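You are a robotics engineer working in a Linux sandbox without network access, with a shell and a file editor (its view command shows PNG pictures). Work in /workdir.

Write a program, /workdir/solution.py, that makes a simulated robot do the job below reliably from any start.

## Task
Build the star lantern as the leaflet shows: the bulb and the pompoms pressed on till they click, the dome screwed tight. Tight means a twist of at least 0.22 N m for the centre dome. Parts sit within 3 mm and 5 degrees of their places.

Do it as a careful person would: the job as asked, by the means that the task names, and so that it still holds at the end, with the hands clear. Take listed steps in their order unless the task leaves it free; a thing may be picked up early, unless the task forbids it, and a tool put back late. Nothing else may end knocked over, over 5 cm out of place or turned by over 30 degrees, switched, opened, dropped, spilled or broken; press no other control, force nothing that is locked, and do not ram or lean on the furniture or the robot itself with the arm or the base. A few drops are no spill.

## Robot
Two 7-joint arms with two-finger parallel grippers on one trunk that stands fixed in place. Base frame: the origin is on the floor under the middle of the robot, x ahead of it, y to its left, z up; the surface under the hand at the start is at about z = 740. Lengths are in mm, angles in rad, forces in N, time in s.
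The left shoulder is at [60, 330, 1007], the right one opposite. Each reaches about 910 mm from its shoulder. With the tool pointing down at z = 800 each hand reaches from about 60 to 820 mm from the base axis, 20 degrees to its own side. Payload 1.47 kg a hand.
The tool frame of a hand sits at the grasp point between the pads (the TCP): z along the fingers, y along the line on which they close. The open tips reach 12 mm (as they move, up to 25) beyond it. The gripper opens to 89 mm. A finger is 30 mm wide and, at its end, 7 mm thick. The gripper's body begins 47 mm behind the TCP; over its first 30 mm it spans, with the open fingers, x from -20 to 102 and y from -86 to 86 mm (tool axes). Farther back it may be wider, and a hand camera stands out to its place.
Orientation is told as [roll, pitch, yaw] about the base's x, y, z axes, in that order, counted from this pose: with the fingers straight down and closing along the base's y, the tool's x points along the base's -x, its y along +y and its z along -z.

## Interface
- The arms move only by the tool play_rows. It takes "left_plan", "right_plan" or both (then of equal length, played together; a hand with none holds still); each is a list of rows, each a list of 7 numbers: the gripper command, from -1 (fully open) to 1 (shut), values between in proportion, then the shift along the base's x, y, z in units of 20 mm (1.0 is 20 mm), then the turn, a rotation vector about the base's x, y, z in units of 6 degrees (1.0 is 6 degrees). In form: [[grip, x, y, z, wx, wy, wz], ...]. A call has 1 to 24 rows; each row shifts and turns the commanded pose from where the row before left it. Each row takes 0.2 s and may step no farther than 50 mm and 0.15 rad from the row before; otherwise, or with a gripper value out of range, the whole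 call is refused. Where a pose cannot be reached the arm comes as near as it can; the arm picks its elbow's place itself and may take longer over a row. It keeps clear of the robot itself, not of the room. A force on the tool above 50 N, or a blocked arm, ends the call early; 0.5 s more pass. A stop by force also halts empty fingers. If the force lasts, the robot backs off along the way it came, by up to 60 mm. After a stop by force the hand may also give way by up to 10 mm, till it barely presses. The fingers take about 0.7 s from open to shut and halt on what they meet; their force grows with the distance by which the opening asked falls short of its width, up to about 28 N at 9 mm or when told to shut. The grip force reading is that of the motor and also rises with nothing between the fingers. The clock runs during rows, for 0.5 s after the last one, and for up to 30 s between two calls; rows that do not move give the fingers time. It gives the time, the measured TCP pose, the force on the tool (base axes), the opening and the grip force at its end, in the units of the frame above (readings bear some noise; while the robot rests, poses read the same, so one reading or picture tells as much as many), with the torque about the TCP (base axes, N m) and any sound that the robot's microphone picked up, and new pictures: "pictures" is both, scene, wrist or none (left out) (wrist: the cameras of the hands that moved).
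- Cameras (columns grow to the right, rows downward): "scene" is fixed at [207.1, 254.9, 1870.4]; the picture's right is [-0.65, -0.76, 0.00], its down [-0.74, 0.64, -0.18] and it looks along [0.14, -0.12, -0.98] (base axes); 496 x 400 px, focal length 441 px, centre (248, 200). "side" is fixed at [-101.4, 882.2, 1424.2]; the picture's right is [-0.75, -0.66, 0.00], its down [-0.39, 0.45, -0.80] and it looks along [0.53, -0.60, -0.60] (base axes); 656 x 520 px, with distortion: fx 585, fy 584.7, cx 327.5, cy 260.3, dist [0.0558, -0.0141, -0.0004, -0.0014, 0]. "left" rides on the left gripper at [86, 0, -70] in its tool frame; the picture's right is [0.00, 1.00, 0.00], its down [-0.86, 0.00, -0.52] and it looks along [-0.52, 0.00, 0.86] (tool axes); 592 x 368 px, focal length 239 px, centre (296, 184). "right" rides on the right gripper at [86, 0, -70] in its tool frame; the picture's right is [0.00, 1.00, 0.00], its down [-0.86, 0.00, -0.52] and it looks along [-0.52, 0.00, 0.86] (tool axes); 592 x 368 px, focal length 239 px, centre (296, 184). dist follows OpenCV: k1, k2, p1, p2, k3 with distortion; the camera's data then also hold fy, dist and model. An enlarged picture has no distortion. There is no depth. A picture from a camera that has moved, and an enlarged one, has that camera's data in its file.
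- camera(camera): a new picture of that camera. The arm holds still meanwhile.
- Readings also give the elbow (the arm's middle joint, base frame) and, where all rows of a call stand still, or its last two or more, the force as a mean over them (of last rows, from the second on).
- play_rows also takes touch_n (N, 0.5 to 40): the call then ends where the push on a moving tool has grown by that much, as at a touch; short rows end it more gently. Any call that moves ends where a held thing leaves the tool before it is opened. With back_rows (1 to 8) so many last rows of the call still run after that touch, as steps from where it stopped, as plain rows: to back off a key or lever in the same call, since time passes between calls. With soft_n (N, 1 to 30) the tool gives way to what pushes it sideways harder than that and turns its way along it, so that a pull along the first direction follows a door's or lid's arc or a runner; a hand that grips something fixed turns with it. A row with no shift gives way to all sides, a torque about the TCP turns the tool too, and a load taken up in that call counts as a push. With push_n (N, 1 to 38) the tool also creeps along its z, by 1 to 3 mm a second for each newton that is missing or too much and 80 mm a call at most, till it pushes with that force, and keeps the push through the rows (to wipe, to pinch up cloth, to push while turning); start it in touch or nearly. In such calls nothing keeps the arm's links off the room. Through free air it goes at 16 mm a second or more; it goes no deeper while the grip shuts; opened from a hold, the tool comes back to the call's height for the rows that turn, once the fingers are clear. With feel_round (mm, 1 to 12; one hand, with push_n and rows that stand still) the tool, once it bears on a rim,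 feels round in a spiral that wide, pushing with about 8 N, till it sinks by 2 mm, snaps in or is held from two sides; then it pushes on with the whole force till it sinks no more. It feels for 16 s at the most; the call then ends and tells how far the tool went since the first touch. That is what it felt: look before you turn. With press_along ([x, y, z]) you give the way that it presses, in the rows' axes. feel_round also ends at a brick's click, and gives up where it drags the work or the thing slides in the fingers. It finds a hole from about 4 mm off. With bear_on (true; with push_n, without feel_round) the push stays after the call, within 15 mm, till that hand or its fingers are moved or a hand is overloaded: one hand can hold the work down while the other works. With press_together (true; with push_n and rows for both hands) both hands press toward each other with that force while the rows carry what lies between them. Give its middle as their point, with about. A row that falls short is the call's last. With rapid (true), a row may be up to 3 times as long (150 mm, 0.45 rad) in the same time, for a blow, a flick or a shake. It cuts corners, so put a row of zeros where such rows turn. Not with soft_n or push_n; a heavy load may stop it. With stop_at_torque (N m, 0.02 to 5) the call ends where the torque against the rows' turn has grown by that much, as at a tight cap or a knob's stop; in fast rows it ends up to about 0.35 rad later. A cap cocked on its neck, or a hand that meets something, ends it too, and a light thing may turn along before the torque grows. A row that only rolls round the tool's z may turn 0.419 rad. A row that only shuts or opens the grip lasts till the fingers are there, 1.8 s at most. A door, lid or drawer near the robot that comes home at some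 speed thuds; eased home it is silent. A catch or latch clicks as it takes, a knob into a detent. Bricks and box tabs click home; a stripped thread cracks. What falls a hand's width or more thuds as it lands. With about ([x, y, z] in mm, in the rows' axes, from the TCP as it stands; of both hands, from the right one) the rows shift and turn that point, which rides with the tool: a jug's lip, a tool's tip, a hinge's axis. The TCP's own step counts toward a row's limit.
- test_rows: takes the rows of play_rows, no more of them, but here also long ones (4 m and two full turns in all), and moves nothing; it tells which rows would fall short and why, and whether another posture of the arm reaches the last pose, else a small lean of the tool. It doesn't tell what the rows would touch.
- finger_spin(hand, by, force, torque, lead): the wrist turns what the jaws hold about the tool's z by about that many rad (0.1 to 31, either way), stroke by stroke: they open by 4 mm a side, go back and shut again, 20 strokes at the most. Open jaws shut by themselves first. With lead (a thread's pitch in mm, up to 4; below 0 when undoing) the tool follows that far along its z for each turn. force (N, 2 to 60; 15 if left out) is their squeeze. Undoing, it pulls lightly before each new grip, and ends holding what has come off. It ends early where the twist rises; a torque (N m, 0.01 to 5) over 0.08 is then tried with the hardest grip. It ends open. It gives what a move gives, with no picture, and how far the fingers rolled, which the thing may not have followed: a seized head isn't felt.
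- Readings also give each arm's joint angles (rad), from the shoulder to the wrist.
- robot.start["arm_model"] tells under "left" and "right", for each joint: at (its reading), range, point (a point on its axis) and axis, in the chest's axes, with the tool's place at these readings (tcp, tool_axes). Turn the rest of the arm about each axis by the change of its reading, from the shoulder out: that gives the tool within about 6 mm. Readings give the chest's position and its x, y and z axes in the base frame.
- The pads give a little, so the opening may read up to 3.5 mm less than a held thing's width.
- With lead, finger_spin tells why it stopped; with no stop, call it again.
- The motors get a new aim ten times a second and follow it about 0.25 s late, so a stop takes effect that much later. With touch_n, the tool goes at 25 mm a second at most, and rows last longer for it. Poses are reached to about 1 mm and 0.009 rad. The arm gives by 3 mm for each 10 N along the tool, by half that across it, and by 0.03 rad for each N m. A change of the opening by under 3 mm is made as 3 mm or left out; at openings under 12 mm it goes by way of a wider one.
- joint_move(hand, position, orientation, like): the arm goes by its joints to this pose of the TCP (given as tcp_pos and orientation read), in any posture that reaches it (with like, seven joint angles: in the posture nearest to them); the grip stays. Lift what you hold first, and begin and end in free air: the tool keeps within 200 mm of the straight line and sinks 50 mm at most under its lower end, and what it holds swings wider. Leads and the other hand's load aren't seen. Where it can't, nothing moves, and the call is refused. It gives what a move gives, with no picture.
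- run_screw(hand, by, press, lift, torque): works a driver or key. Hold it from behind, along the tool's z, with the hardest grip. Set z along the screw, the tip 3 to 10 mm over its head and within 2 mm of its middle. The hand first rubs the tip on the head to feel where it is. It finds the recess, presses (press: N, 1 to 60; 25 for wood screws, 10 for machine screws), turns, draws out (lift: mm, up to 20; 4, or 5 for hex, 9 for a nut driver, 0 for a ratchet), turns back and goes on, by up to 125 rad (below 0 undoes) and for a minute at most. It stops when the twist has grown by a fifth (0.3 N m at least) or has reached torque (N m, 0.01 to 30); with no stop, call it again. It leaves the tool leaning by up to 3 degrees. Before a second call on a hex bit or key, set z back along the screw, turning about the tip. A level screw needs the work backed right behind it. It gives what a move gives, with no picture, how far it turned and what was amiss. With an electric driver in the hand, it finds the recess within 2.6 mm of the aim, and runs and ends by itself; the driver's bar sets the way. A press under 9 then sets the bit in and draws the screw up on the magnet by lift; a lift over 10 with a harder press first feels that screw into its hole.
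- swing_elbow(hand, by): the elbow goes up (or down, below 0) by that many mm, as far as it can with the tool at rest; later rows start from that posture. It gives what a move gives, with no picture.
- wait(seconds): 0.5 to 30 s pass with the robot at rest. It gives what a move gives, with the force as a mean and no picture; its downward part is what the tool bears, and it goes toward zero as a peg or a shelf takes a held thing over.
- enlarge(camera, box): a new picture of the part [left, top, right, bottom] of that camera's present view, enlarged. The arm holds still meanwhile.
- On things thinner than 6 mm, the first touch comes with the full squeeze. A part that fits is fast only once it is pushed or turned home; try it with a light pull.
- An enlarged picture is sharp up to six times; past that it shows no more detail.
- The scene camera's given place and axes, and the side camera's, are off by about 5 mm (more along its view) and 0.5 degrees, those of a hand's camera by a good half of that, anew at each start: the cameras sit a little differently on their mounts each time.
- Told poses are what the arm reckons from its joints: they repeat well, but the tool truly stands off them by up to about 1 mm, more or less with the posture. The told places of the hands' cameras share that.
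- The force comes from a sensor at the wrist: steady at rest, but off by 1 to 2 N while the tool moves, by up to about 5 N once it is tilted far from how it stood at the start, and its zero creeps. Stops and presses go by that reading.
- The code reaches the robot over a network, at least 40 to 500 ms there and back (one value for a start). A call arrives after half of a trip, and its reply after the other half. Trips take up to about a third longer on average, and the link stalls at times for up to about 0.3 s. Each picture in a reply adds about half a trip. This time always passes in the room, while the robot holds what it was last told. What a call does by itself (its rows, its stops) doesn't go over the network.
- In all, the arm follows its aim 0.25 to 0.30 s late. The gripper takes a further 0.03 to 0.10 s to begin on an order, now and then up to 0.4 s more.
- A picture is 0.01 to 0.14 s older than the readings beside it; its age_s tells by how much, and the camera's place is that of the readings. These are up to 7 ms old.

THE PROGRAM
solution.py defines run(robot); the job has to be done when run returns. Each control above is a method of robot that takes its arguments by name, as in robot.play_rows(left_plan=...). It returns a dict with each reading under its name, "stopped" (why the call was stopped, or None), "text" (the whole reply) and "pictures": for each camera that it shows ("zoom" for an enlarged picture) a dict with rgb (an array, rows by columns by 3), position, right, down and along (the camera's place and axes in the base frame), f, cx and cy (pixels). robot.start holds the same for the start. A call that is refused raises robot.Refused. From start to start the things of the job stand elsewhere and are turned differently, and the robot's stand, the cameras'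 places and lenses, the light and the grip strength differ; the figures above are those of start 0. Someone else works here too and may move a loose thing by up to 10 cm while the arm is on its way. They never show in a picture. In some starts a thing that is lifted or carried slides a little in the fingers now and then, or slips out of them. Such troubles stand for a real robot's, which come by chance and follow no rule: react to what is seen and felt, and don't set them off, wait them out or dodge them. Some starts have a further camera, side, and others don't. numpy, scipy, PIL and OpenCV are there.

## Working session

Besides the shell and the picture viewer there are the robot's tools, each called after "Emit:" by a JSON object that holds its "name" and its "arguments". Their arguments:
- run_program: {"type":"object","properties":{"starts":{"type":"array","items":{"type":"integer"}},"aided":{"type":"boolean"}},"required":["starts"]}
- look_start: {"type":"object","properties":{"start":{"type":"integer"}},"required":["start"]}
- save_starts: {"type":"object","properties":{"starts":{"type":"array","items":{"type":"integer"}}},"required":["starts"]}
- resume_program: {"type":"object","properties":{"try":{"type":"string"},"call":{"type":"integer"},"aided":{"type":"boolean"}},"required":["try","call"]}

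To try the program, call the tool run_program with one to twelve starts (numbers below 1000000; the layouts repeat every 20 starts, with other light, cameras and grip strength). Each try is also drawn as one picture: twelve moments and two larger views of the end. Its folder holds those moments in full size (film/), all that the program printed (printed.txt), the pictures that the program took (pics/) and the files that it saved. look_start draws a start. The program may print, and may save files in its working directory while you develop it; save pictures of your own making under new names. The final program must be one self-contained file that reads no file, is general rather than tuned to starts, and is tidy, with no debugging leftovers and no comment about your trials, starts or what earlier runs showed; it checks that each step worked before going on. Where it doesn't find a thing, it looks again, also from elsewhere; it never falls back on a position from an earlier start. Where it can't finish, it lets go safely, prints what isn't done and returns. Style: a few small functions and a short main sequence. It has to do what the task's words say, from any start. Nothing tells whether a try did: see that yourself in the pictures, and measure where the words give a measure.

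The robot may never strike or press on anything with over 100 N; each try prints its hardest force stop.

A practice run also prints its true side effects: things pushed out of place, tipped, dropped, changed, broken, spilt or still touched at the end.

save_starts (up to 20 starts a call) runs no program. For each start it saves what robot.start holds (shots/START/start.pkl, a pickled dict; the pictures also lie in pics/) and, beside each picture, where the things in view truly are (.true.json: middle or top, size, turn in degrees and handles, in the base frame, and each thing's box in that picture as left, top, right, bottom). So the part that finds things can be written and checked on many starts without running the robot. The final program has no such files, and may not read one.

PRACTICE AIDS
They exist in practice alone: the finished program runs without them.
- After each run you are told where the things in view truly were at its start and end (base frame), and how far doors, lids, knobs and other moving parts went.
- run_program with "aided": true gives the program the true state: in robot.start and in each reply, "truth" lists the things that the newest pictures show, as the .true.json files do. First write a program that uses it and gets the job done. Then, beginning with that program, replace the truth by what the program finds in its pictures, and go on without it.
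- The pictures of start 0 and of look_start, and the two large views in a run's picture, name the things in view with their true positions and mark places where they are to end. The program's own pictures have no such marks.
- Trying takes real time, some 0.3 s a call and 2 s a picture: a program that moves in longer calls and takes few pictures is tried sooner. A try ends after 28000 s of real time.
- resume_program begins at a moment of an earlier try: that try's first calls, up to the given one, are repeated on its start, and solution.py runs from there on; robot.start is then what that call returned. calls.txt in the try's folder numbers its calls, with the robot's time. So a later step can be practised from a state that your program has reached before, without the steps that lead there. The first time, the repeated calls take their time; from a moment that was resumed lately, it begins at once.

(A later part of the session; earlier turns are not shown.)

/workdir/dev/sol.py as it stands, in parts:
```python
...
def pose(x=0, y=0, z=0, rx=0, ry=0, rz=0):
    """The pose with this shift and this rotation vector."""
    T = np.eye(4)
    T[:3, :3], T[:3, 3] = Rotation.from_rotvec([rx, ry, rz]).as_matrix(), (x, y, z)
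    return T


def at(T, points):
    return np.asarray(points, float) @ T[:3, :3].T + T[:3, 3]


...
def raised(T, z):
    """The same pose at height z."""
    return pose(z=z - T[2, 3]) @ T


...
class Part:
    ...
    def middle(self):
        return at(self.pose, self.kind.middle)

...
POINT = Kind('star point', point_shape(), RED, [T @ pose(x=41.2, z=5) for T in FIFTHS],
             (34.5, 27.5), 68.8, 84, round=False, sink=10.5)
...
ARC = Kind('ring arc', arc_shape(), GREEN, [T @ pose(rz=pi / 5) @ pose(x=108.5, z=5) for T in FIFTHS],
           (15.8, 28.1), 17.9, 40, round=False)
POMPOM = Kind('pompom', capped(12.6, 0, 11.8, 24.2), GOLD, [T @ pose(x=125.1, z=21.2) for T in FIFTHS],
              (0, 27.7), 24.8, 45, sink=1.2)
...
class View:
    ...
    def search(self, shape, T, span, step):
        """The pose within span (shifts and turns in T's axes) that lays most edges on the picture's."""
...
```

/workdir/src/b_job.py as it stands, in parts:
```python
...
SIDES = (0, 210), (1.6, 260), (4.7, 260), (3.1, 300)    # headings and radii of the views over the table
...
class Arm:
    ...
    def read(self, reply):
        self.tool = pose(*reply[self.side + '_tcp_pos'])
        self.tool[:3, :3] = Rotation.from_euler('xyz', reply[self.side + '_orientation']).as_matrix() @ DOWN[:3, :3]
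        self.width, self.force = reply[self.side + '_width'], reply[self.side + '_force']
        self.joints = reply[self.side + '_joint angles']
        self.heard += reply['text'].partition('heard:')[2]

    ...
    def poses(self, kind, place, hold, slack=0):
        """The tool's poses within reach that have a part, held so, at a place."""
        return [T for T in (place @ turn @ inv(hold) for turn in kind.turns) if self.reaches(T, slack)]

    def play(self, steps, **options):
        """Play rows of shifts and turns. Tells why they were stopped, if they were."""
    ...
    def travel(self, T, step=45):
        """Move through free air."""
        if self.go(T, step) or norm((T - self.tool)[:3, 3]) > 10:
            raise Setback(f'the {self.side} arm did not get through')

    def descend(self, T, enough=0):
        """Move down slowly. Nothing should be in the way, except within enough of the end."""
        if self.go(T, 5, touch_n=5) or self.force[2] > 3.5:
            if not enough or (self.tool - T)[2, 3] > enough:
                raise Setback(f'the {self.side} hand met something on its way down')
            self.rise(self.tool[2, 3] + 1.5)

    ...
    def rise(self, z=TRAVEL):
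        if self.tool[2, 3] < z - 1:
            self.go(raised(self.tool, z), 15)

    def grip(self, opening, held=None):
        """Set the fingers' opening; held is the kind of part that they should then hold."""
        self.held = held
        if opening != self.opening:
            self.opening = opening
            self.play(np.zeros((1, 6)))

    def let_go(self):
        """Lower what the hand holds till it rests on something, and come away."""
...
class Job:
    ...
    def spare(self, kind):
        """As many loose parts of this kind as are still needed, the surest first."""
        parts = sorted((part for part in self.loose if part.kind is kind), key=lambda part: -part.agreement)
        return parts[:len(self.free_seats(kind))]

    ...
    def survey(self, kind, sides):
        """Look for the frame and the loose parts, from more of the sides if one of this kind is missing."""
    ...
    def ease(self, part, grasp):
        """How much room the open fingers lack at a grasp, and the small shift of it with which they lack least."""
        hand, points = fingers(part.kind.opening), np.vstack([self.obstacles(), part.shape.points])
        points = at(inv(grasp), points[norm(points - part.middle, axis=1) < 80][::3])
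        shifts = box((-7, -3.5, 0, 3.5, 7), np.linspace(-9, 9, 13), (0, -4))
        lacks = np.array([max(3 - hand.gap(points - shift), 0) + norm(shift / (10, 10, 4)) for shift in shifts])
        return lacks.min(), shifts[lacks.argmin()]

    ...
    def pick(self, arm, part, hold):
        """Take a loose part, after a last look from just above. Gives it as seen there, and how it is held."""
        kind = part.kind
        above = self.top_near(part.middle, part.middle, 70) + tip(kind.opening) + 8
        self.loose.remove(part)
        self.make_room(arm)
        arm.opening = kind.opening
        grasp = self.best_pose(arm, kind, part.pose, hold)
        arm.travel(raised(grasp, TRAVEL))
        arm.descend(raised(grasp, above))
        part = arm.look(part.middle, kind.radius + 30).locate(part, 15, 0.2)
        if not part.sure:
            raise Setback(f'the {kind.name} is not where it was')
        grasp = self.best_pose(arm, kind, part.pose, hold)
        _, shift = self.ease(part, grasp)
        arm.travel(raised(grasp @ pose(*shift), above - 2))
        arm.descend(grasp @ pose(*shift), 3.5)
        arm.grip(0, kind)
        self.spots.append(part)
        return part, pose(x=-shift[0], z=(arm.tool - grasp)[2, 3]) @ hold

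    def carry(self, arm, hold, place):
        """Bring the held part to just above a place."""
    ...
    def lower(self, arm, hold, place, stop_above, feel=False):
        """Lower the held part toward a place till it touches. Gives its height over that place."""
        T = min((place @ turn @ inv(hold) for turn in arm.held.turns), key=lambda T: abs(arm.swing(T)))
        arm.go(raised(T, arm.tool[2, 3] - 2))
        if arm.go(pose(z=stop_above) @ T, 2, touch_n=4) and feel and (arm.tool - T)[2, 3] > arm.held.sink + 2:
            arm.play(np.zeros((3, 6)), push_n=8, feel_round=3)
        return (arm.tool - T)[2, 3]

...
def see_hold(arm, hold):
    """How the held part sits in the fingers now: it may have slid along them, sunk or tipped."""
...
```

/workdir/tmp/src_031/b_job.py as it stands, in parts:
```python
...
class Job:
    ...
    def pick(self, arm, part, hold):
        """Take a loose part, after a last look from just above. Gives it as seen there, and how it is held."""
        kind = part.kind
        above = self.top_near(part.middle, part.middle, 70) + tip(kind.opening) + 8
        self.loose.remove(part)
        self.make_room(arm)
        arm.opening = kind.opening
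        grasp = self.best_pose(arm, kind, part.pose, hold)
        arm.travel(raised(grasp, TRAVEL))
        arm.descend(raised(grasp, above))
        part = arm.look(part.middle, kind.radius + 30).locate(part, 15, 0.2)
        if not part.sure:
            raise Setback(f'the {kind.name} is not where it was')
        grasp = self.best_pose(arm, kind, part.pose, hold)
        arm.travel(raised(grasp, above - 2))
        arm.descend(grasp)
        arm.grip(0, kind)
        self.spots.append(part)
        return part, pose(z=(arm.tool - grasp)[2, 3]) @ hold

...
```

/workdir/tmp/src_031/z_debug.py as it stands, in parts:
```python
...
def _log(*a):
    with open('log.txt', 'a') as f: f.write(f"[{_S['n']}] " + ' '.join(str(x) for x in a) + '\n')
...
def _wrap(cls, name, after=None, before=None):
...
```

```bash
cd /workdir; python3 - <<'E'
p='src/b_job.py'; s=open(p).read()
def rep(a,b):
    global s
    assert s.count(a)==1,(s.count(a),a); s=s.replace(a,b)
rep('''        _, shift = self.ease(part, grasp)
        arm.travel(raised(grasp @ pose(*shift), above - 2))
        arm.descend(grasp @ pose(*shift), 3.5)
''','''        eased = grasp @ pose(*self.ease(part, grasp)[1])
        arm.travel(raised(eased, above - 2))
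        arm.descend(eased, 3.5)
''')
rep("pose(x=-shift[0], z=(arm.tool - grasp)[2, 3]) @ hold","pose(z=(arm.tool - grasp)[2, 3]) @ hold")
open(p,'w').write(s)
E
cat > src/z_crowd.py <<'E'


# ================= development only: put parts into tight places first
import random as _rd
_wrap(Job, 'ease', lambda r, job, part, grasp: r[0] > 0 and _log('  EASE', _sys._getframe(2).f_code.co_name, part.middle, round(r[0], 2), r[1]))
def _put(job, part, place):
    kind = part.kind
    arm, hold = next((a, h) for a in (job.arms if kind is POINT else job.arms[::-1]) for h in kind.holds if a.poses(kind, part.pose, h) and a.poses(kind, place, h))
    _S['cur'] = (kind.name, part.pose, hold, place)
    seen, hold = job.pick(arm, part, hold); job.spots.pop()
    job.carry(arm, hold, place); job.lower(arm, see_hold(arm, hold), place, 5.5 if kind is not POMPOM else 4)
    arm.grip(kind.width + 4); arm.play(np.zeros((3, 6))); arm.rise(); job.loose.append(Part(kind, place, 1))
_fa = Job.fit_all
def _fa2(job, kind):
    if kind not in (POINT, ARC, POMPOM): return True
    rd = _rd.Random(str(job.arms[0].robot.start['left_tcp_pos']) + kind.name)
    try:
        if not job.spare(kind): job.survey(kind, SIDES)
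        ps = sorted(job.spare(kind), key=lambda p: p.middle[0])
        if kind is POINT:
            back = sorted(ps[:3], key=lambda p: p.middle[1]); front = sorted(ps[3:], key=lambda p: p.middle[1])
            for a, b in zip(front, back[1:]):
                g, y = rd.uniform(9.5, 13), rd.choice([0, 5, -10]); print('CROWD point', round(g, 1), y)
                _put(job, a, b.pose @ pose(69.3 + g, y, rz=0))
        if kind is ARC:
            _S['tray'] = ps[2].pose
            g = rd.uniform(10, 20); print('CROWD arc', round(g, 1)); _put(job, ps[0], ps[1].pose @ pose(-17.3 - g))
            g = rd.uniform(9, 15); print('CROWD arc rim', round(g, 1)); _put(job, ps[4], ps[2].pose @ pose(8.2 + 156 - 24.7 - g))
        if kind is POMPOM:
            for a, x in ((ps[0], -130), (ps[2], 0), (ps[3], 30)):
                g = rd.uniform(6, 12); print('CROWD pompom rim', round(g, 1))
                _put(job, a, pose(*at(_S['tray'], (8.2 + x, -41 - 136 + 12.6 + g, 0))))
        job.loose = []
    except Setback as e:
        print('setup', e)
        for arm in job.arms: arm.let_go()
        job.loose = []
    print(kind.name, _fa(job, kind)); return True
Job.fit_all = _fa2
E
./build.sh z_debug.py z_crowd.py
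```

```text
938 ../dev/sol.py
```

Emit:
{"name": "run_program", "arguments": {"starts": [42,43,44,46], "aided": true}}

```text
start 42: the program ran to its end; ended at 974 s after 448 calls; force stops 0; side effects: none; picture: runs/032_start42/film.png
truly, at the start (base frame, mm): lantern frame middle [513.0, 234.0, 768.0], turned -89.0 degrees; star point middle [427.0, 674.0, 757.0], turned -19.0 degrees; ring arc middle [388.0, -44.0, 752.0], turned 1.0 degrees; star point middle [411.0, 589.0, 757.0], turned -15.0 degrees; ring arc middle [444.0, -43.0, 752.0], turned 1.0 degrees; star point middle [395.0, 503.0, 757.0], turned -11.0 degrees; ring arc middle [500.0, -42.0, 752.0], turned 1.0 degrees; star point middle [526.0, 659.0, 757.0], turned -7.0 degrees; ring arc middle [556.0, -41.0, 752.0], turned 1.0 degrees; star point middle [510.0, 573.0, 757.0], turned -3.0 degrees; ring arc middle [612.0, -39.0, 752.0], turned 1.0 degrees; halo disc middle [617.0, 607.0, 751.0], turned -101.0 degrees; pompom middle [388.0, -172.0, 756.0], turned -89.0 degrees; pompom middle [446.0, -171.0, 756.0], turned -89.0 degrees; pompom middle [504.0, -170.0, 756.0], turned -89.0 degrees; pompom middle [562.0, -169.0, 756.0], turned -89.0 degrees
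truly, at the end (base frame, mm): lantern frame middle [509.0, 233.0, 768.0], turned -90.0 degrees; star point middle [441.0, 277.0, 758.0], turned 144.0 degrees; ring arc middle [465.0, 122.0, 753.0], turned -108.0 degrees; star point middle [440.0, 189.0, 758.0], turned -144.0 degrees; ring arc middle [385.0, 233.0, 753.0], turned 180.0 degrees; star point middle [525.0, 304.0, 758.0], turned 71.0 degrees; ring arc middle [595.0, 164.0, 753.0], turned -36.0 degrees; star point middle [576.0, 232.0, 758.0], turned 0.0 degrees; ring arc middle [596.0, 301.0, 753.0], turned 35.0 degrees; star point middle [524.0, 161.0, 758.0], turned -72.0 degrees; ring arc middle [466.0, 344.0, 753.0], turned 108.0 degrees; halo disc middle [617.0, 607.0, 751.0], turned -101.0 degrees; pompom middle [401.0, 307.0, 773.0], turned -141.0 degrees; pompom middle [541.0, 351.0, 773.0], turned -77.0 degrees; pompom middle [400.0, 160.0, 773.0], turned -70.0 degrees; pompom middle [626.0, 232.0, 773.0], turned 168.0 degrees
CROWD point 11.1 -10
CROWD point 12.0 -10
star point True
CROWD arc 12.6
CROWD arc rim 14.0
ring arc True
CROWD pompom rim 9.5
CROWD pompom rim 9.0
CROWD pompom rim 10.3
pompom True
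Not fitted: 1 x bulb, 1 x halo disc, 1 x dome

start 43: the program ran to its end; ended at 1254 s after 557 calls; force stops 1, the hardest at 50 N; side effects: none; picture: runs/032_start43/film.png
truly, at the start (base frame, mm): lantern frame middle [485.0, 229.0, 768.0], turned -93.0 degrees; star point middle [367.0, 646.0, 757.0], turned -16.0 degrees; ring arc middle [357.0, -50.0, 752.0], turned 3.0 degrees; star point middle [355.0, 560.0, 757.0], turned -12.0 degrees; ring arc middle [412.0, -47.0, 752.0], turned 3.0 degrees; star point middle [342.0, 474.0, 757.0], turned -8.0 degrees; ring arc middle [468.0, -45.0, 752.0], turned 3.0 degrees; star point middle [466.0, 635.0, 757.0], turned -4.0 degrees; ring arc middle [524.0, -42.0, 752.0], turned 3.0 degrees; star point middle [454.0, 549.0, 757.0], turned 0.0 degrees; ring arc middle [580.0, -40.0, 752.0], turned 3.0 degrees; halo disc middle [560.0, 587.0, 751.0], turned -98.0 degrees; pompom middle [359.0, -178.0, 756.0], turned -87.0 degrees; pompom middle [417.0, -175.0, 756.0], turned -87.0 degrees; pompom middle [475.0, -172.0, 756.0], turned -87.0 degrees; pompom middle [533.0, -170.0, 756.0], turned -87.0 degrees
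truly, at the end (base frame, mm): lantern frame middle [512.0, 263.0, 768.0], turned -93.0 degrees; star point middle [445.0, 311.0, 758.0], turned 141.0 degrees; ring arc middle [463.0, 154.0, 753.0], turned -111.0 degrees; star point middle [441.0, 222.0, 758.0], turned -147.0 degrees; ring arc middle [387.0, 269.0, 753.0], turned 177.0 degrees; star point middle [531.0, 335.0, 758.0], turned 69.0 degrees; ring arc middle [596.0, 191.0, 753.0], turned -39.0 degrees; star point middle [579.0, 260.0, 758.0], turned -3.0 degrees; ring arc middle [602.0, 328.0, 753.0], turned 33.0 degrees; star point middle [524.0, 191.0, 758.0], turned -75.0 degrees; ring arc middle [473.0, 377.0, 753.0], turned 105.0 degrees; halo disc middle [561.0, 591.0, 751.0], turned -97.0 degrees; pompom middle [407.0, 342.0, 773.0], turned -37.0 degrees; pompom middle [548.0, 381.0, 773.0], turned -63.0 degrees; pompom middle [471.0, -222.0, 752.0], turned -165.0 degrees; pompom middle [629.0, 258.0, 773.0], turned 148.0 degrees
CROWD point 10.5 -10
CROWD point 12.3 -10
star point True
CROWD arc 11.2
CROWD arc rim 10.6
ring arc True
CROWD pompom rim 7.7
CROWD pompom rim 9.7
CROWD pompom rim 6.2
the pompom is not where it was
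the pompom did not go onto its seat
the pompom is not where it was
the pompom is not where it was
the pompom is not where it was
pompom False
Not fitted: 1 x bulb, 1 x halo disc, 1 x dome, 1 x pompom

start 44: the program ran to its end; ended at 940 s after 457 calls; force stops 0; side effects: none; picture: runs/032_start44/film.png
truly, at the start (base frame, mm): lantern frame middle [486.0, 188.0, 768.0], turned -98.0 degrees; star point middle [381.0, 607.0, 757.0], turned -8.0 degrees; ring arc middle [363.0, -98.0, 752.0], turned -2.0 degrees; star point middle [381.0, 520.0, 757.0], turned -4.0 degrees; ring arc middle [419.0, -100.0, 752.0], turned -2.0 degrees; star point middle [382.0, 433.0, 757.0], turned 0.0 degrees; ring arc middle [475.0, -102.0, 752.0], turned -2.0 degrees; star point middle [481.0, 611.0, 757.0], turned 4.0 degrees; ring arc middle [531.0, -104.0, 752.0], turned -2.0 degrees; star point middle [481.0, 524.0, 757.0], turned 8.0 degrees; ring arc middle [587.0, -106.0, 752.0], turned -2.0 degrees; halo disc middle [581.0, 577.0, 751.0], turned -90.0 degrees; pompom middle [356.0, -226.0, 756.0], turned -92.0 degrees; pompom middle [414.0, -228.0, 756.0], turned -92.0 degrees; pompom middle [471.0, -230.0, 756.0], turned -92.0 degrees; pompom middle [529.0, -232.0, 756.0], turned -92.0 degrees
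truly, at the end (base frame, mm): lantern frame middle [488.0, 188.0, 768.0], turned -97.0 degrees; star point middle [554.0, 180.0, 758.0], turned -7.0 degrees; ring arc middle [431.0, 83.0, 753.0], turned -115.0 degrees; star point middle [414.0, 153.0, 758.0], turned -151.0 degrees; ring arc middle [364.0, 203.0, 753.0], turned 173.0 degrees; star point middle [425.0, 241.0, 758.0], turned 137.0 degrees; ring arc middle [565.0, 110.0, 753.0], turned -43.0 degrees; star point middle [512.0, 257.0, 758.0], turned 65.0 degrees; ring arc middle [582.0, 246.0, 753.0], turned 29.0 degrees; star point middle [494.0, 116.0, 758.0], turned -79.0 degrees; ring arc middle [457.0, 304.0, 753.0], turned 101.0 degrees; halo disc middle [581.0, 577.0, 751.0], turned -90.0 degrees; pompom middle [371.0, 129.0, 773.0], turned -64.0 degrees; pompom middle [533.0, 303.0, 773.0], turned -58.0 degrees; pompom middle [604.0, 174.0, 773.0], turned 66.0 degrees; pompom middle [388.0, 274.0, 773.0], turned -92.0 degrees
CROWD point 11.0 5
CROWD point 12.9 -10
star point True
CROWD arc 16.5
CROWD arc rim 9.9
ring arc True
CROWD pompom rim 12.0
CROWD pompom rim 11.5
CROWD pompom rim 6.2
pompom True
Not fitted: 1 x bulb, 1 x halo disc, 1 x dome

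start 46: the program ran to its end; ended at 1020 s after 485 calls; force stops 0; side effects: none; picture: runs/032_start46/film.png
truly, at the start (base frame, mm): lantern frame middle [472.0, 195.0, 768.0], turned -89.0 degrees; star point middle [380.0, 604.0, 757.0], turned -10.0 degrees; ring arc middle [335.0, -100.0, 752.0], turned 4.0 degrees; star point middle [377.0, 517.0, 757.0], turned -6.0 degrees; ring arc middle [391.0, -97.0, 752.0], turned 4.0 degrees; star point middle [373.0, 430.0, 757.0], turned -2.0 degrees; ring arc middle [447.0, -93.0, 752.0], turned 4.0 degrees; star point middle [480.0, 603.0, 757.0], turned 2.0 degrees; ring arc middle [503.0, -89.0, 752.0], turned 4.0 degrees; star point middle [477.0, 516.0, 757.0], turned 6.0 degrees; ring arc middle [558.0, -85.0, 752.0], turned 4.0 degrees; halo disc middle [578.0, 565.0, 751.0], turned -92.0 degrees; pompom middle [341.0, -228.0, 756.0], turned -86.0 degrees; pompom middle [398.0, -224.0, 756.0], turned -86.0 degrees; pompom middle [456.0, -221.0, 756.0], turned -86.0 degrees; pompom middle [514.0, -217.0, 756.0], turned -86.0 degrees
truly, at the end (base frame, mm): lantern frame middle [475.0, 194.0, 768.0], turned -89.0 degrees; star point middle [408.0, 149.0, 758.0], turned -142.0 degrees; ring arc middle [351.0, 191.0, 753.0], turned -179.0 degrees; star point middle [405.0, 237.0, 758.0], turned 145.0 degrees; ring arc middle [434.0, 82.0, 753.0], turned -107.0 degrees; star point middle [489.0, 267.0, 758.0], turned 74.0 degrees; ring arc middle [564.0, 128.0, 753.0], turned -34.0 degrees; star point middle [492.0, 124.0, 758.0], turned -71.0 degrees; ring arc middle [560.0, 265.0, 753.0], turned 37.0 degrees; star point middle [543.0, 197.0, 758.0], turned 1.0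 degrees; ring arc middle [429.0, 304.0, 753.0], turned 110.0 degrees; halo disc middle [578.0, 565.0, 751.0], turned -92.0 degrees; pompom middle [368.0, 118.0, 773.0], turned -49.0 degrees; pompom middle [503.0, 314.0, 773.0], turned -72.0 degrees; pompom middle [365.0, 265.0, 773.0], turned -104.0 degrees; pompom middle [592.0, 198.0, 773.0], turned -174.0 degrees
CROWD point 11.2 0
CROWD point 10.4 0
star point True
CROWD arc 19.5
CROWD arc rim 11.3
the ring arc is not where it was
ring arc True
CROWD pompom rim 11.3
CROWD pompom rim 7.0
CROWD pompom rim 10.1
pompom True
Not fitted: 1 x bulb, 1 x halo disc, 1 x dome
```

```bash
cd /workdir; grep -h "EASE pick" runs/032_*/log.txt | cut -c1-120; echo; grep -n -E "PLAN pompom|SETBACK|SURVEY|HEARD" runs/032_start43/log.txt | cut -c1-200 | tail -42
```

```text
[87]   EASE pick [501.19 636.75 757.57] 0.7 [7. 0. 0.]
[119]   EASE pick [485.62 556.21 757.57] 1.59 [ 0.  -4.5  0. ]
[247]   EASE pick [444.16 -42.77 752.3 ] 3.02 [ 0.  -7.5 -4. ]
[86]   EASE pick [441.5  611.35 757.57] 0.7 [7. 0. 0.]
[118]   EASE pick [429.6  533.86 757.57] 2.2 [ 7.  -4.5  0. ]
[245]   EASE pick [412.45 -47.08 752.3 ] 3.02 [ 0.  -7.5 -4. ]
[71]   EASE pick [464.49 585.8  757.57] 0.61 [ 0. -3.  0.]
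[119]   EASE pick [464.82 519.05 757.57] 1.7 [ 0.  -4.5 -4. ]
[247]   EASE pick [ 419.25 -100.16  752.3 ] 2.76 [ 0. -9.  0.]
[86]   EASE pick [460.91 509.16 757.57] 0.3 [ 0. -3.  0.]
[118]   EASE pick [461.49 591.65 757.57] 1.05 [ 0.  -4.5  0. ]
[266]   EASE pick [354.39 -96.33 752.3 ] 0.97 [0.  7.5 0. ]

21:[22] SURVEY ha0.87@558,588 st0.77@465,635 st0.77@453,549 st0.74@342,473 st0.73@353,560 st0.72@365,646 do0.86@542,464 bu0.88@429,461 ri0.77@355,-49 ri0.71@411,-48 ri0.71@522,-42 ri0.68@578,-39 ri0.6
68:[66] SURVEY ha0.87@558,589 st0.77@441,612 st0.75@430,534 st0.75@342,474 st0.73@353,560 st0.73@365,646 do0.87@542,465 bu0.91@429,462 ri0.75@355,-51 ri0.70@411,-48 ri0.70@522,-42 ri0.66@578,-39 ri0.6
251:[193] SURVEY ha0.87@558,588 do0.89@542,465 bu0.89@428,462 ri0.74@379,-49 ri0.70@523,-41 ri0.67@411,-47 ri0.65@467,-45 ri0.64@593,-39 po0.90@475,-172 po0.88@591,-166 po0.88@532,-169 po0.84@358,-177
464:[351] SURVEY ha0.88@560,588 do0.91@543,464 bu0.85@430,461 po0.82@344,-208 po0.80@417,-175 po0.78@472,-201 po0.72@591,-168 po0.72@502,-205
467:[351] PLAN pompom right [ 591.09 -167.53  756.1 ] -> seat [  38.66 -118.98   33.3 ] t 762.3
487:[365]    HEARD  snap
496:[368] PLAN pompom left [ 416.82 -175.24  756.1 ] -> seat [ 38.66 118.98  33.3 ] t 794.0
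517:[383]    HEARD  snap
526:[386] PLAN pompom left [ 343.78 -207.59  756.1 ] -> seat [-101.21   73.53   33.3 ] t 832.3
543:[399]    HEARD  snap
553:[402] PLAN pompom left [ 502.39 -204.68  756.1 ] -> seat [125.1   0.   33.3] t 860.3
584:[422]    HEARD  snap
591:[425] PLAN pompom left [ 472.25 -200.58  756.1 ] -> seat [-101.21  -73.53   33.3 ] t 906.1
596:[428] SETBACK the pompom is not where it was
626:[460] SURVEY ha0.83@558,587 do0.90@541,463 bu0.74@428,461 po0.88@467,-231
627:[460] PLAN pompom right [ 466.68 -230.56  752.1 ] -> seat [-101.21  -73.53   33.3 ] t 1008.4
684:[495] SETBACK the pompom did not go onto its seat
711:[515] SURVEY ha0.83@559,590 do0.91@543,467 bu0.75@430,463 po0.64@470,-228
712:[515] PLAN pompom right [ 470.49 -227.75  752.1 ] -> seat [-101.21  -73.53   33.3 ] t 1141.0
719:[519] SETBACK the pompom is not where it was
737:[532] SURVEY ha0.89@561,593 do0.88@545,468 bu0.77@432,464 po0.76@470,-222
738:[532] PLAN pompom right [ 469.94 -221.9   752.1 ] -> seat [-101.21  -73.53   33.3 ] t 1189.2
745:[536] SETBACK the pompom is not where it was
763:[549] SURVEY ha0.82@561,591 do0.89@545,466 bu0.82@431,462 po0.61@470,-223
764:[549] PLAN pompom right [ 469.7  -222.89  752.1 ] -> seat [-101.21  -73.53   33.3 ] t 1232.8
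771:[553] SETBACK the pompom is not where it was
```

View /workdir/runs/032_start43/film.png

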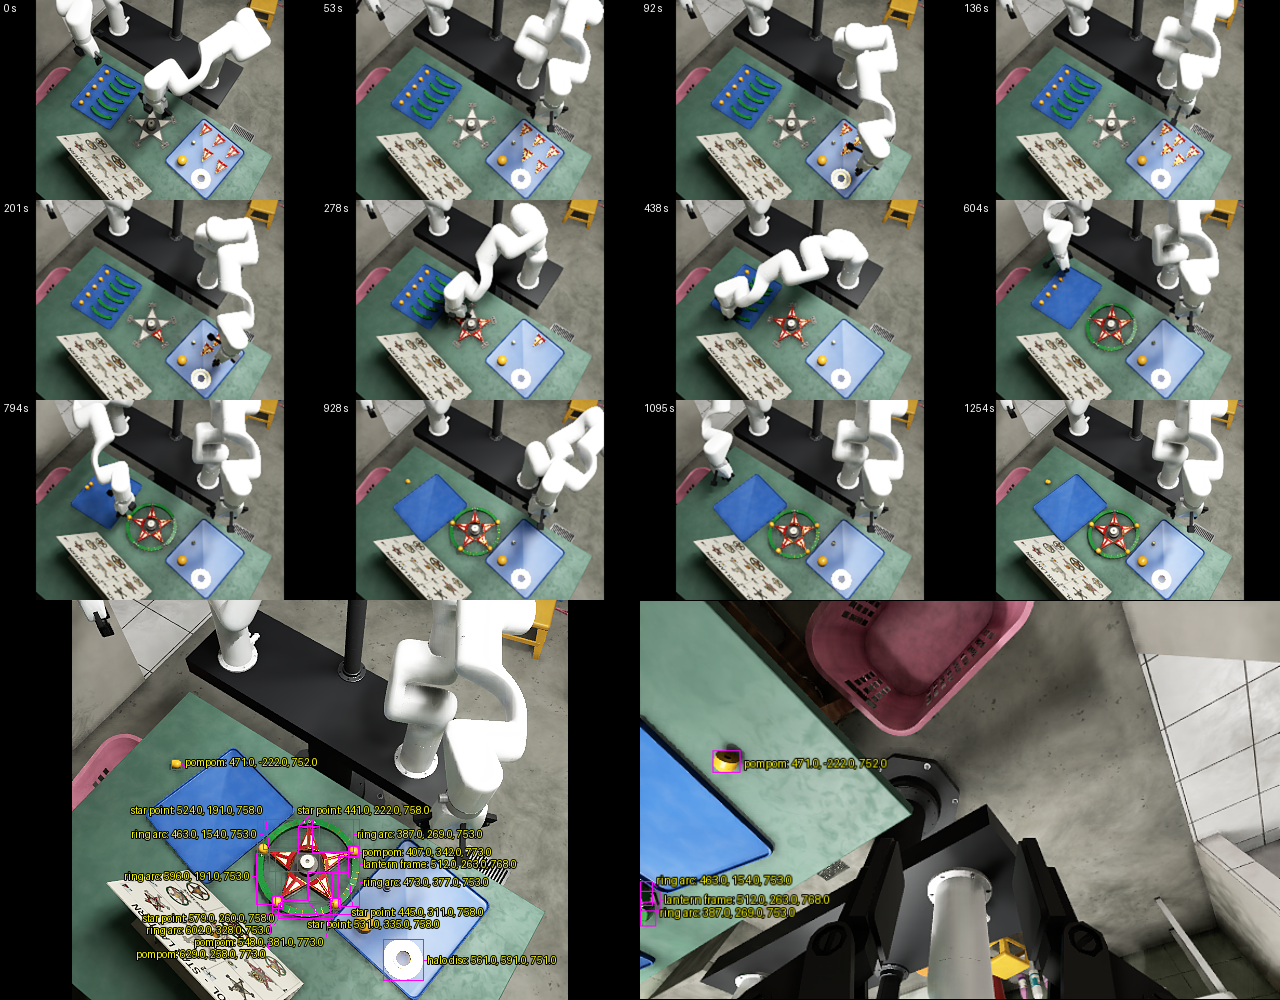

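```bash
cd /workdir; sed -n '526,534p;553,597p' runs/032_start43/log.txt | grep -v "picture" | sed -E 's/q \[[^]]*\]//; s/err \[[^]]*\]//' | cut -c1-200; cd dev; python3 rv.py 032_start43 $(grep picture ../runs/032_start43/log.txt | tr -d '[]' | awk '$1>402 && $1<430 {print $1}' | head -6)
```

```text
[386] PLAN pompom left [ 343.78 -207.59  756.1 ] -> seat [-101.21   73.53   33.3 ] t 832.3
[387]    go l  at [ 343.8 -206.8  868.4] wr 302  F [0.2, -0.7, 0.2] Tz 0.0 w 45.6  
[388]    go l {'touch_n': 5} at [ 343.6 -208.3  800. ] wr 302  F [-0.4, -0.6, 0.2] Tz 0.02 w 45.6  
[389]   fit pick pompom [ 344.2 -207.   744.     0. ] q 0.90 TRUE [0.4 0.7 0.1]
[390]    go l  at [ 343.8 -207.2  798.1] wr 302  F [-0.5, -0.8, 0.3] Tz 0.02 w 45.6  
[391]    go l {'touch_n': 5} at [ 344.7 -206.9  773.7] wr 302  F [-0.6, -0.4, 1.1] Tz 0.02 w 45.6  stopped in row 6 (left hand): the force on the tool changed by as much as was asked; the commanded po
[392]    go l  at [ 344.8 -206.9  775. ] wr 302  F [-0.2, -0.5, 0.2] Tz 0.02 w 45.6  
[394]    go l  at [ 345.  -206.9  812.5] wr 302  F [-0.1, -0.5, 0.4] Tz 0.0 w 25.0  
[402] PLAN pompom left [ 502.39 -204.68  756.1 ] -> seat [125.1   0.   33.3] t 860.3
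[403]    go l  at [ 503.9 -203.3  869.7] wr 230  F [-0.3, -0.4, 0.2] Tz 0.01 w 44.9  
[404]    go l {'touch_n': 5} at [ 501.1 -205.2  798.1] wr 231  F [-0.2, -0.1, 0.1] Tz 0.02 w 44.9  
[405]   fit pick pompom [ 502.29 -203.79  744.      0.  ] q 0.88 TRUE [0.71 0.21 0.1 ]
[406]    go l  at [ 502.  -204.5  798.2] wr 231  F [-0.3, -0.6, 0.0] Tz 0.0 w 44.9  
[407]    go l {'touch_n': 5} at [ 502.2 -204.1  771.4] wr 230  F [-0.4, -0.4, 0.4] Tz 0.03 w 44.9  
[409]    go l  at [ 502.1 -203.5  821.4] wr 230  F [-1.1, 0.3, -2.4] Tz 0.14 w 28.1  
[410]    go l  at [605.1 224.6 824.5] wr 23  F [-0.4, -0.5, 0.2] Tz 0.0 w 26.1  
[411]    go l {'touch_n': 5} at [604.5 225.8 806.7] wr 23  F [-0.1, -0.5, 0.2] Tz 0.02 w 26.1  
[412]   fit see_hold pompom [1.57 0.06 1.27 0.   0.   0.  ] q 0.71 TRUE [-2.1   0.03  1.83]
[412]   fit see_hold pompom [  3.39  -0.26   0.37   0.   -11.85   0.  ] q 0.70 TRUE [-3.8   0.35  2.74]
[413]   fit track_frame frame [486.92 238.26  -0.44] q 0.22
[413]   fit track_frame frame [486.8  238.15  -0.43] q 0.23
[414]   fit track_frame frame [486.91 260.78   0.43] q 0.67
[414]   fit track_frame frame [486.95 260.77   0.38] q 0.72
[415]    go l  at [604.8 225.8 809.1] wr 23  F [-0.3, -0.4, 0.2] Tz 0.01 w 26.1  
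[416]    go l  at [613.4 262.1 808.3] wr 23  F [-0.2, -0.6, 0.0] Tz 0.02 w 26.1  
[417]   fit see_hold pompom [1.52 0.05 1.28 0.   0.   0.  ] q 0.74 TRUE [-2.34  0.65  2.42]
[417]   fit see_hold pompom [ 2.92  0.02  0.74  0.   -9.81  0.  ] q 0.74 TRUE [-3.64  0.69  2.97]
[418]   fit track_frame frame [488.05 261.18   0.33] q 0.66
[418]   fit track_frame frame [487.71 261.07   0.33] q 0.70
[419]    go l  at [614.2 262.2 806.4] wr 23  F [-0.4, -0.6, 0.2] Tz 0.02 w 26.1  
[420]    go l {'touch_n': 4} at [614.4 262.1 801.2] wr 22  F [-0.3, -0.4, 0.2] Tz 0.02 w 26.1  stopped in row 6 (left hand): the force on the tool changed by as much as was asked; the commanded pose n
[421]    play {'push_n': 8, 'feel_round': 3} 3 [614.4 261.8 793.4] 21.9 [-0.8, -0.6, 2.2] [0.06, -0.03, 0.02] stopped in row 3 (left hand): it sank and bears again, or is held from two sides; the comm
[421]   lowered to 3.2
[422]    HEARD  snap
[422]    go l {'touch_n': 14} at [614.1 260.9 790.1] wr 22  F [-1.0, -0.7, 0.7] Tz 0.03 w 25.0  stopped in row 14 (left hand): the force on the tool changed by as much as was asked; the commanded pose
[424]    go l  at [613.5 261.9 870.7] wr 22  F [-0.5, -0.3, 0.1] Tz 0.01 w 45.2  
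[425]   fit track_frame frame [489.25 260.71   0.49] q 0.67
[425]   fit track_frame frame [488.7  260.71   0.26] q 0.74
[425]   fit check pompom [-0.03 -0.13  0.23 -0.03  0.08 -0.  ] q 0.84
[425] PLAN pompom left [ 472.25 -200.58  756.1 ] -> seat [-101.21  -73.53   33.3 ] t 906.1
[426]    go l  at [ 474.5 -199.6  869.2] wr 67  F [-0.5, -0.4, 0.0] Tz 0.02 w 45.2  
[427]    go l {'touch_n': 5} at [ 470.3 -201.2  799.2] wr 67  F [-0.3, -0.4, 0.2] Tz 0.02 w 45.2  
[428]   fit pick pompom [ 477.53 -205.07  744.      0.  ] q 0.23 TRUE [ 12.16 -16.35   4.08]
[428] SETBACK the pompom is not where it was
[430]    go l  at [ 470.5 -201.5  868.6] wr 67  F [-0.1, -0.4, 0.1] Tz 0.01 w 53.0  
```

View /workdir/tmp/m.png

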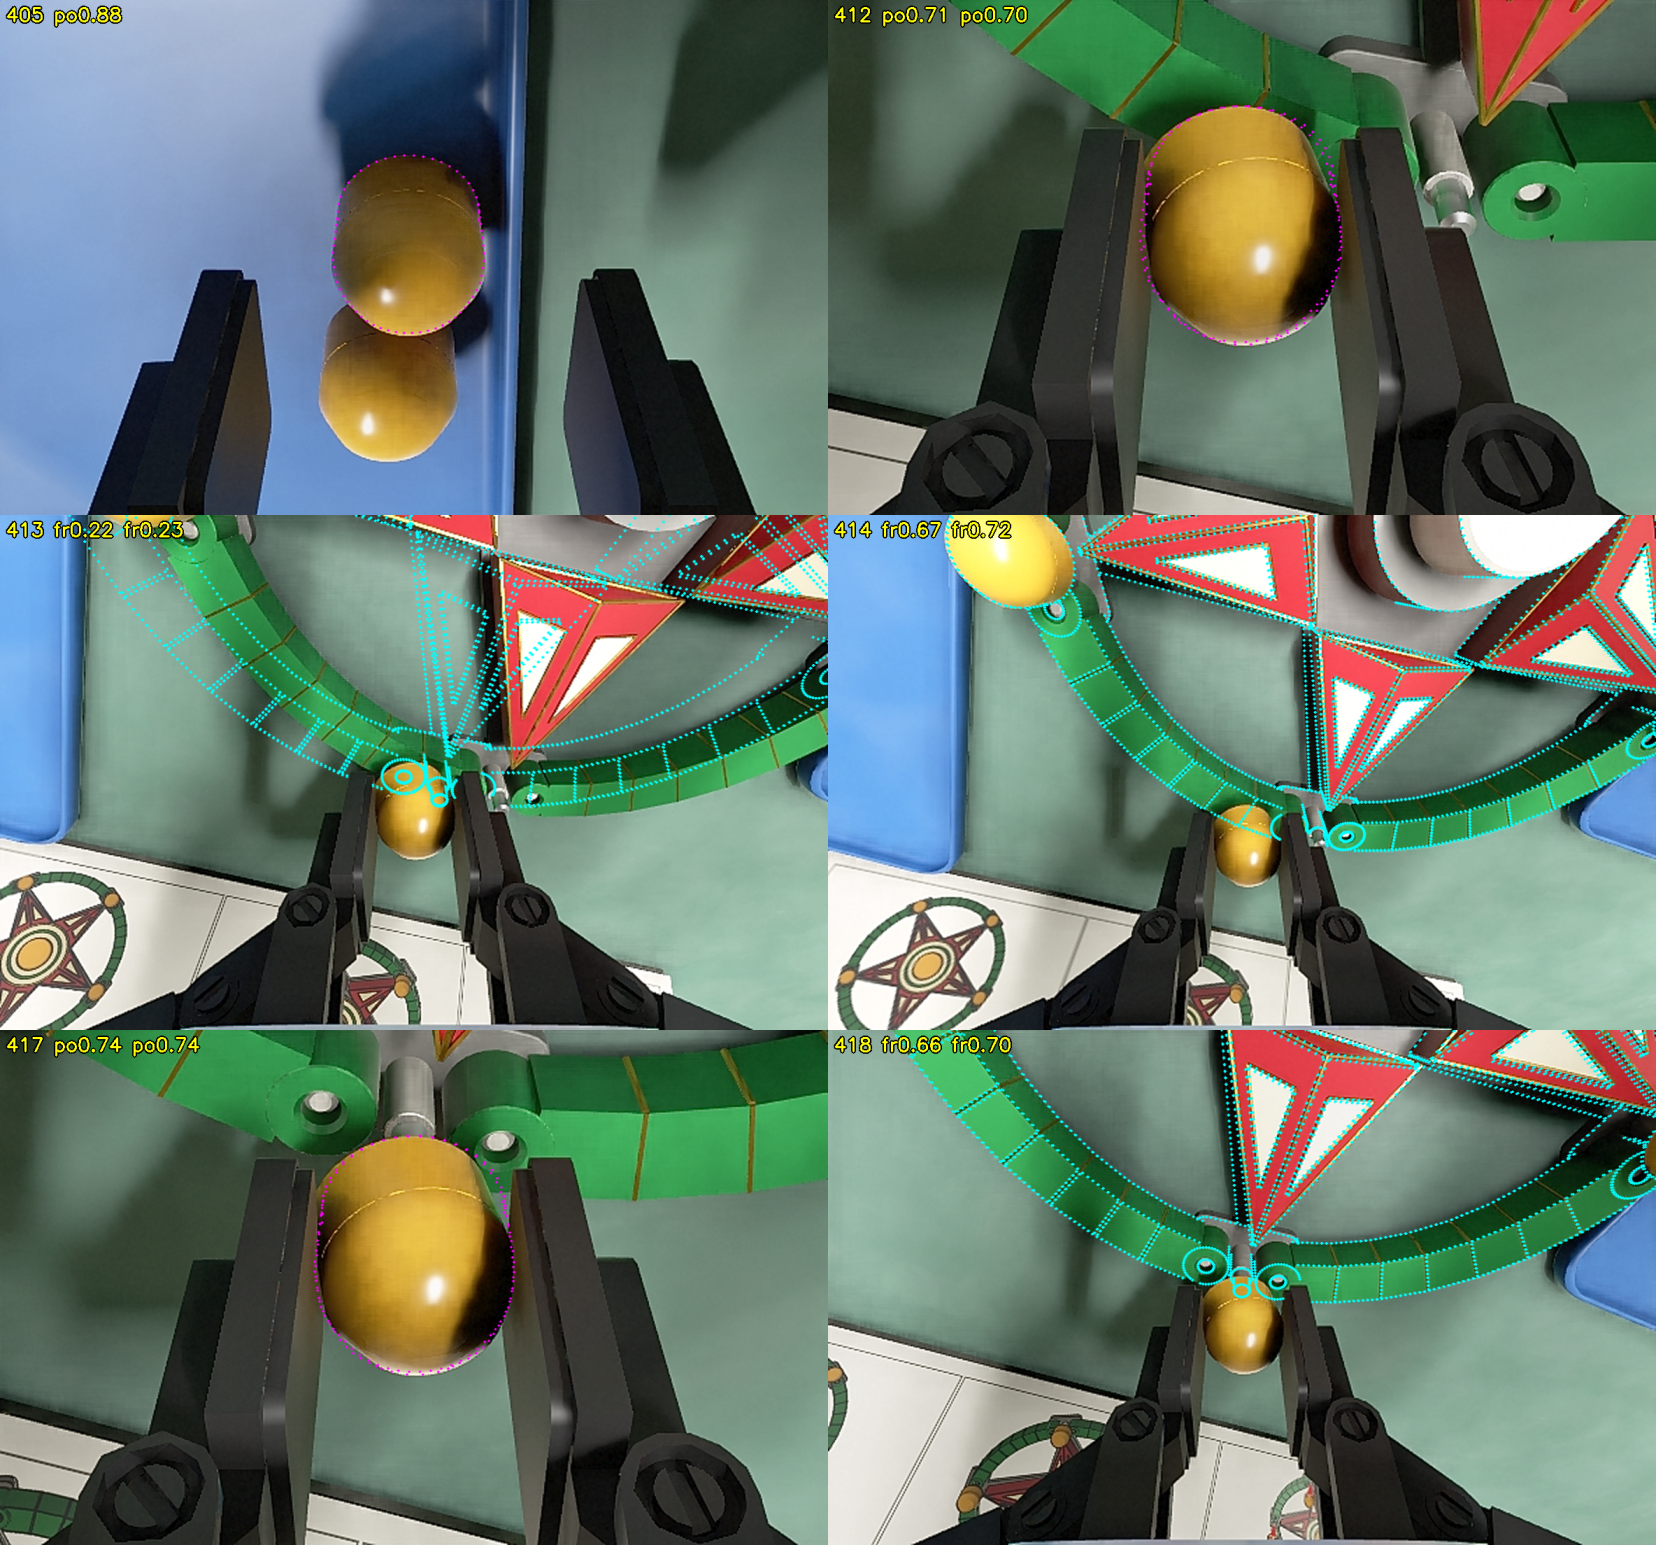

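```bash
cd /workdir; python3 - <<'E'
import re,glob,collections,numpy as np
W=collections.defaultdict(list)
nom={'bulb':16,'star point':68.8,'halo disc':48.8,'dome':47.7,'ring arc':17.9,'pompom':24.8}
for f in glob.glob('runs/02[012]_*/log.txt')+glob.glob('runs/018_*/log.txt')+glob.glob('runs/032_*/log.txt'):
    kind=None
    for l in open(f):
        m=re.search(r'fit pick (bulb|star point|halo disc|dome|ring arc|pompom)',l)
        if m: kind=m.group(1)
        m=re.search(r' w ([\d.]+) q',l)
        if m and kind and abs(float(m.group(1))-nom[kind])<4: W[kind].append((float(m.group(1))-nom[kind],f.split('/')[1],l.split()[0]))
for k,v in W.items():
    d=np.array([x[0] for x in v]); print(k,len(d),np.percentile(d,[0,1,50,99,100]).round(1),sorted({(x[1],round(x[0],1)) for x in v if abs(x[0])>1.5})[:8])
E
grep -h -A3 "fit pick" runs/032_*/log.txt | grep "touch_n" | grep stopped | sed -E 's/q \[[^]]*\]//; s/err \[[^]]*\]//' | cut -c1-110
```

```text
bulb 233 [-0.5 -0.5  0.   0.1  0.1] []
star point 1196 [-0.2 -0.2  0.1  3.2  3.4] [('018_start1', 3.0), ('018_start10', 3.2), ('018_start13', 3.2), ('018_start15', 3.2), ('018_start19', 3.2), ('018_start2', 3.2), ('018_start3', 3.2), ('018_start4', 3.2)]
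halo disc 160 [-0.8 -0.8 -0.3  0.2  0.2] []
dome 160 [-1.  -0.6  0.   0.4  0.4] []
ring arc 999 [-0.1 -0.1  0.1  0.3  3.9] [('032_start43', 3.9)]
pompom 1349 [-1.  -1.   0.   3.5  3.7] [('032_start42', 3.5), ('032_start43', 2.1), ('032_start43', 2.5), ('032_start43', 3.3), ('032_start43', 3.7), ('032_start44', 3.5), ('032_start46', 3.6)]
[200]    go l {'touch_n': 5} at [633.9 -33.4 774.7] wr 124  F [-0.8, -0.1, 1.4] Tz 0.01 w 40.5  stopped in row
[434]    go r {'touch_n': 5} at [ 505.9 -192.2  775.1] wr 133  F [1.0, -0.5, 1.6] Tz 0.04 w 45.3  stopped in r
[391]    go l {'touch_n': 5} at [ 344.7 -206.9  773.7] wr 302  F [-0.6, -0.4, 1.1] Tz 0.02 w 45.6  stopped in 
[200]    go l {'touch_n': 5} at [ 612.3 -108.9  775.1] wr 126  F [-0.3, 0.0, 1.1] Tz 0.01 w 39.9  stopped in r
[391]    go r {'touch_n': 5} at [ 339.  -250.3  774.2] wr 134  F [0.6, 0.7, 1.5] Tz -0.02 w 45.1  stopped in r
[424]    go r {'touch_n': 5} at [ 468.2 -254.4  774.1] wr 154  F [0.5, 1.0, 1.6] Tz -0.02 w 44.7  stopped in r
[415]    go r {'touch_n': 5} at [ 327.9 -252.4  774.9] wr 134  F [-1.3, 1.0, 1.9] Tz 0.0 w 45.2  stopped in ro
[456]    go r {'touch_n': 5} at [ 488.8 -240.5  774.9] wr 138  F [-0.3, -0.1, -0.3] Tz 0.0 w 44.9  stopped in 
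```

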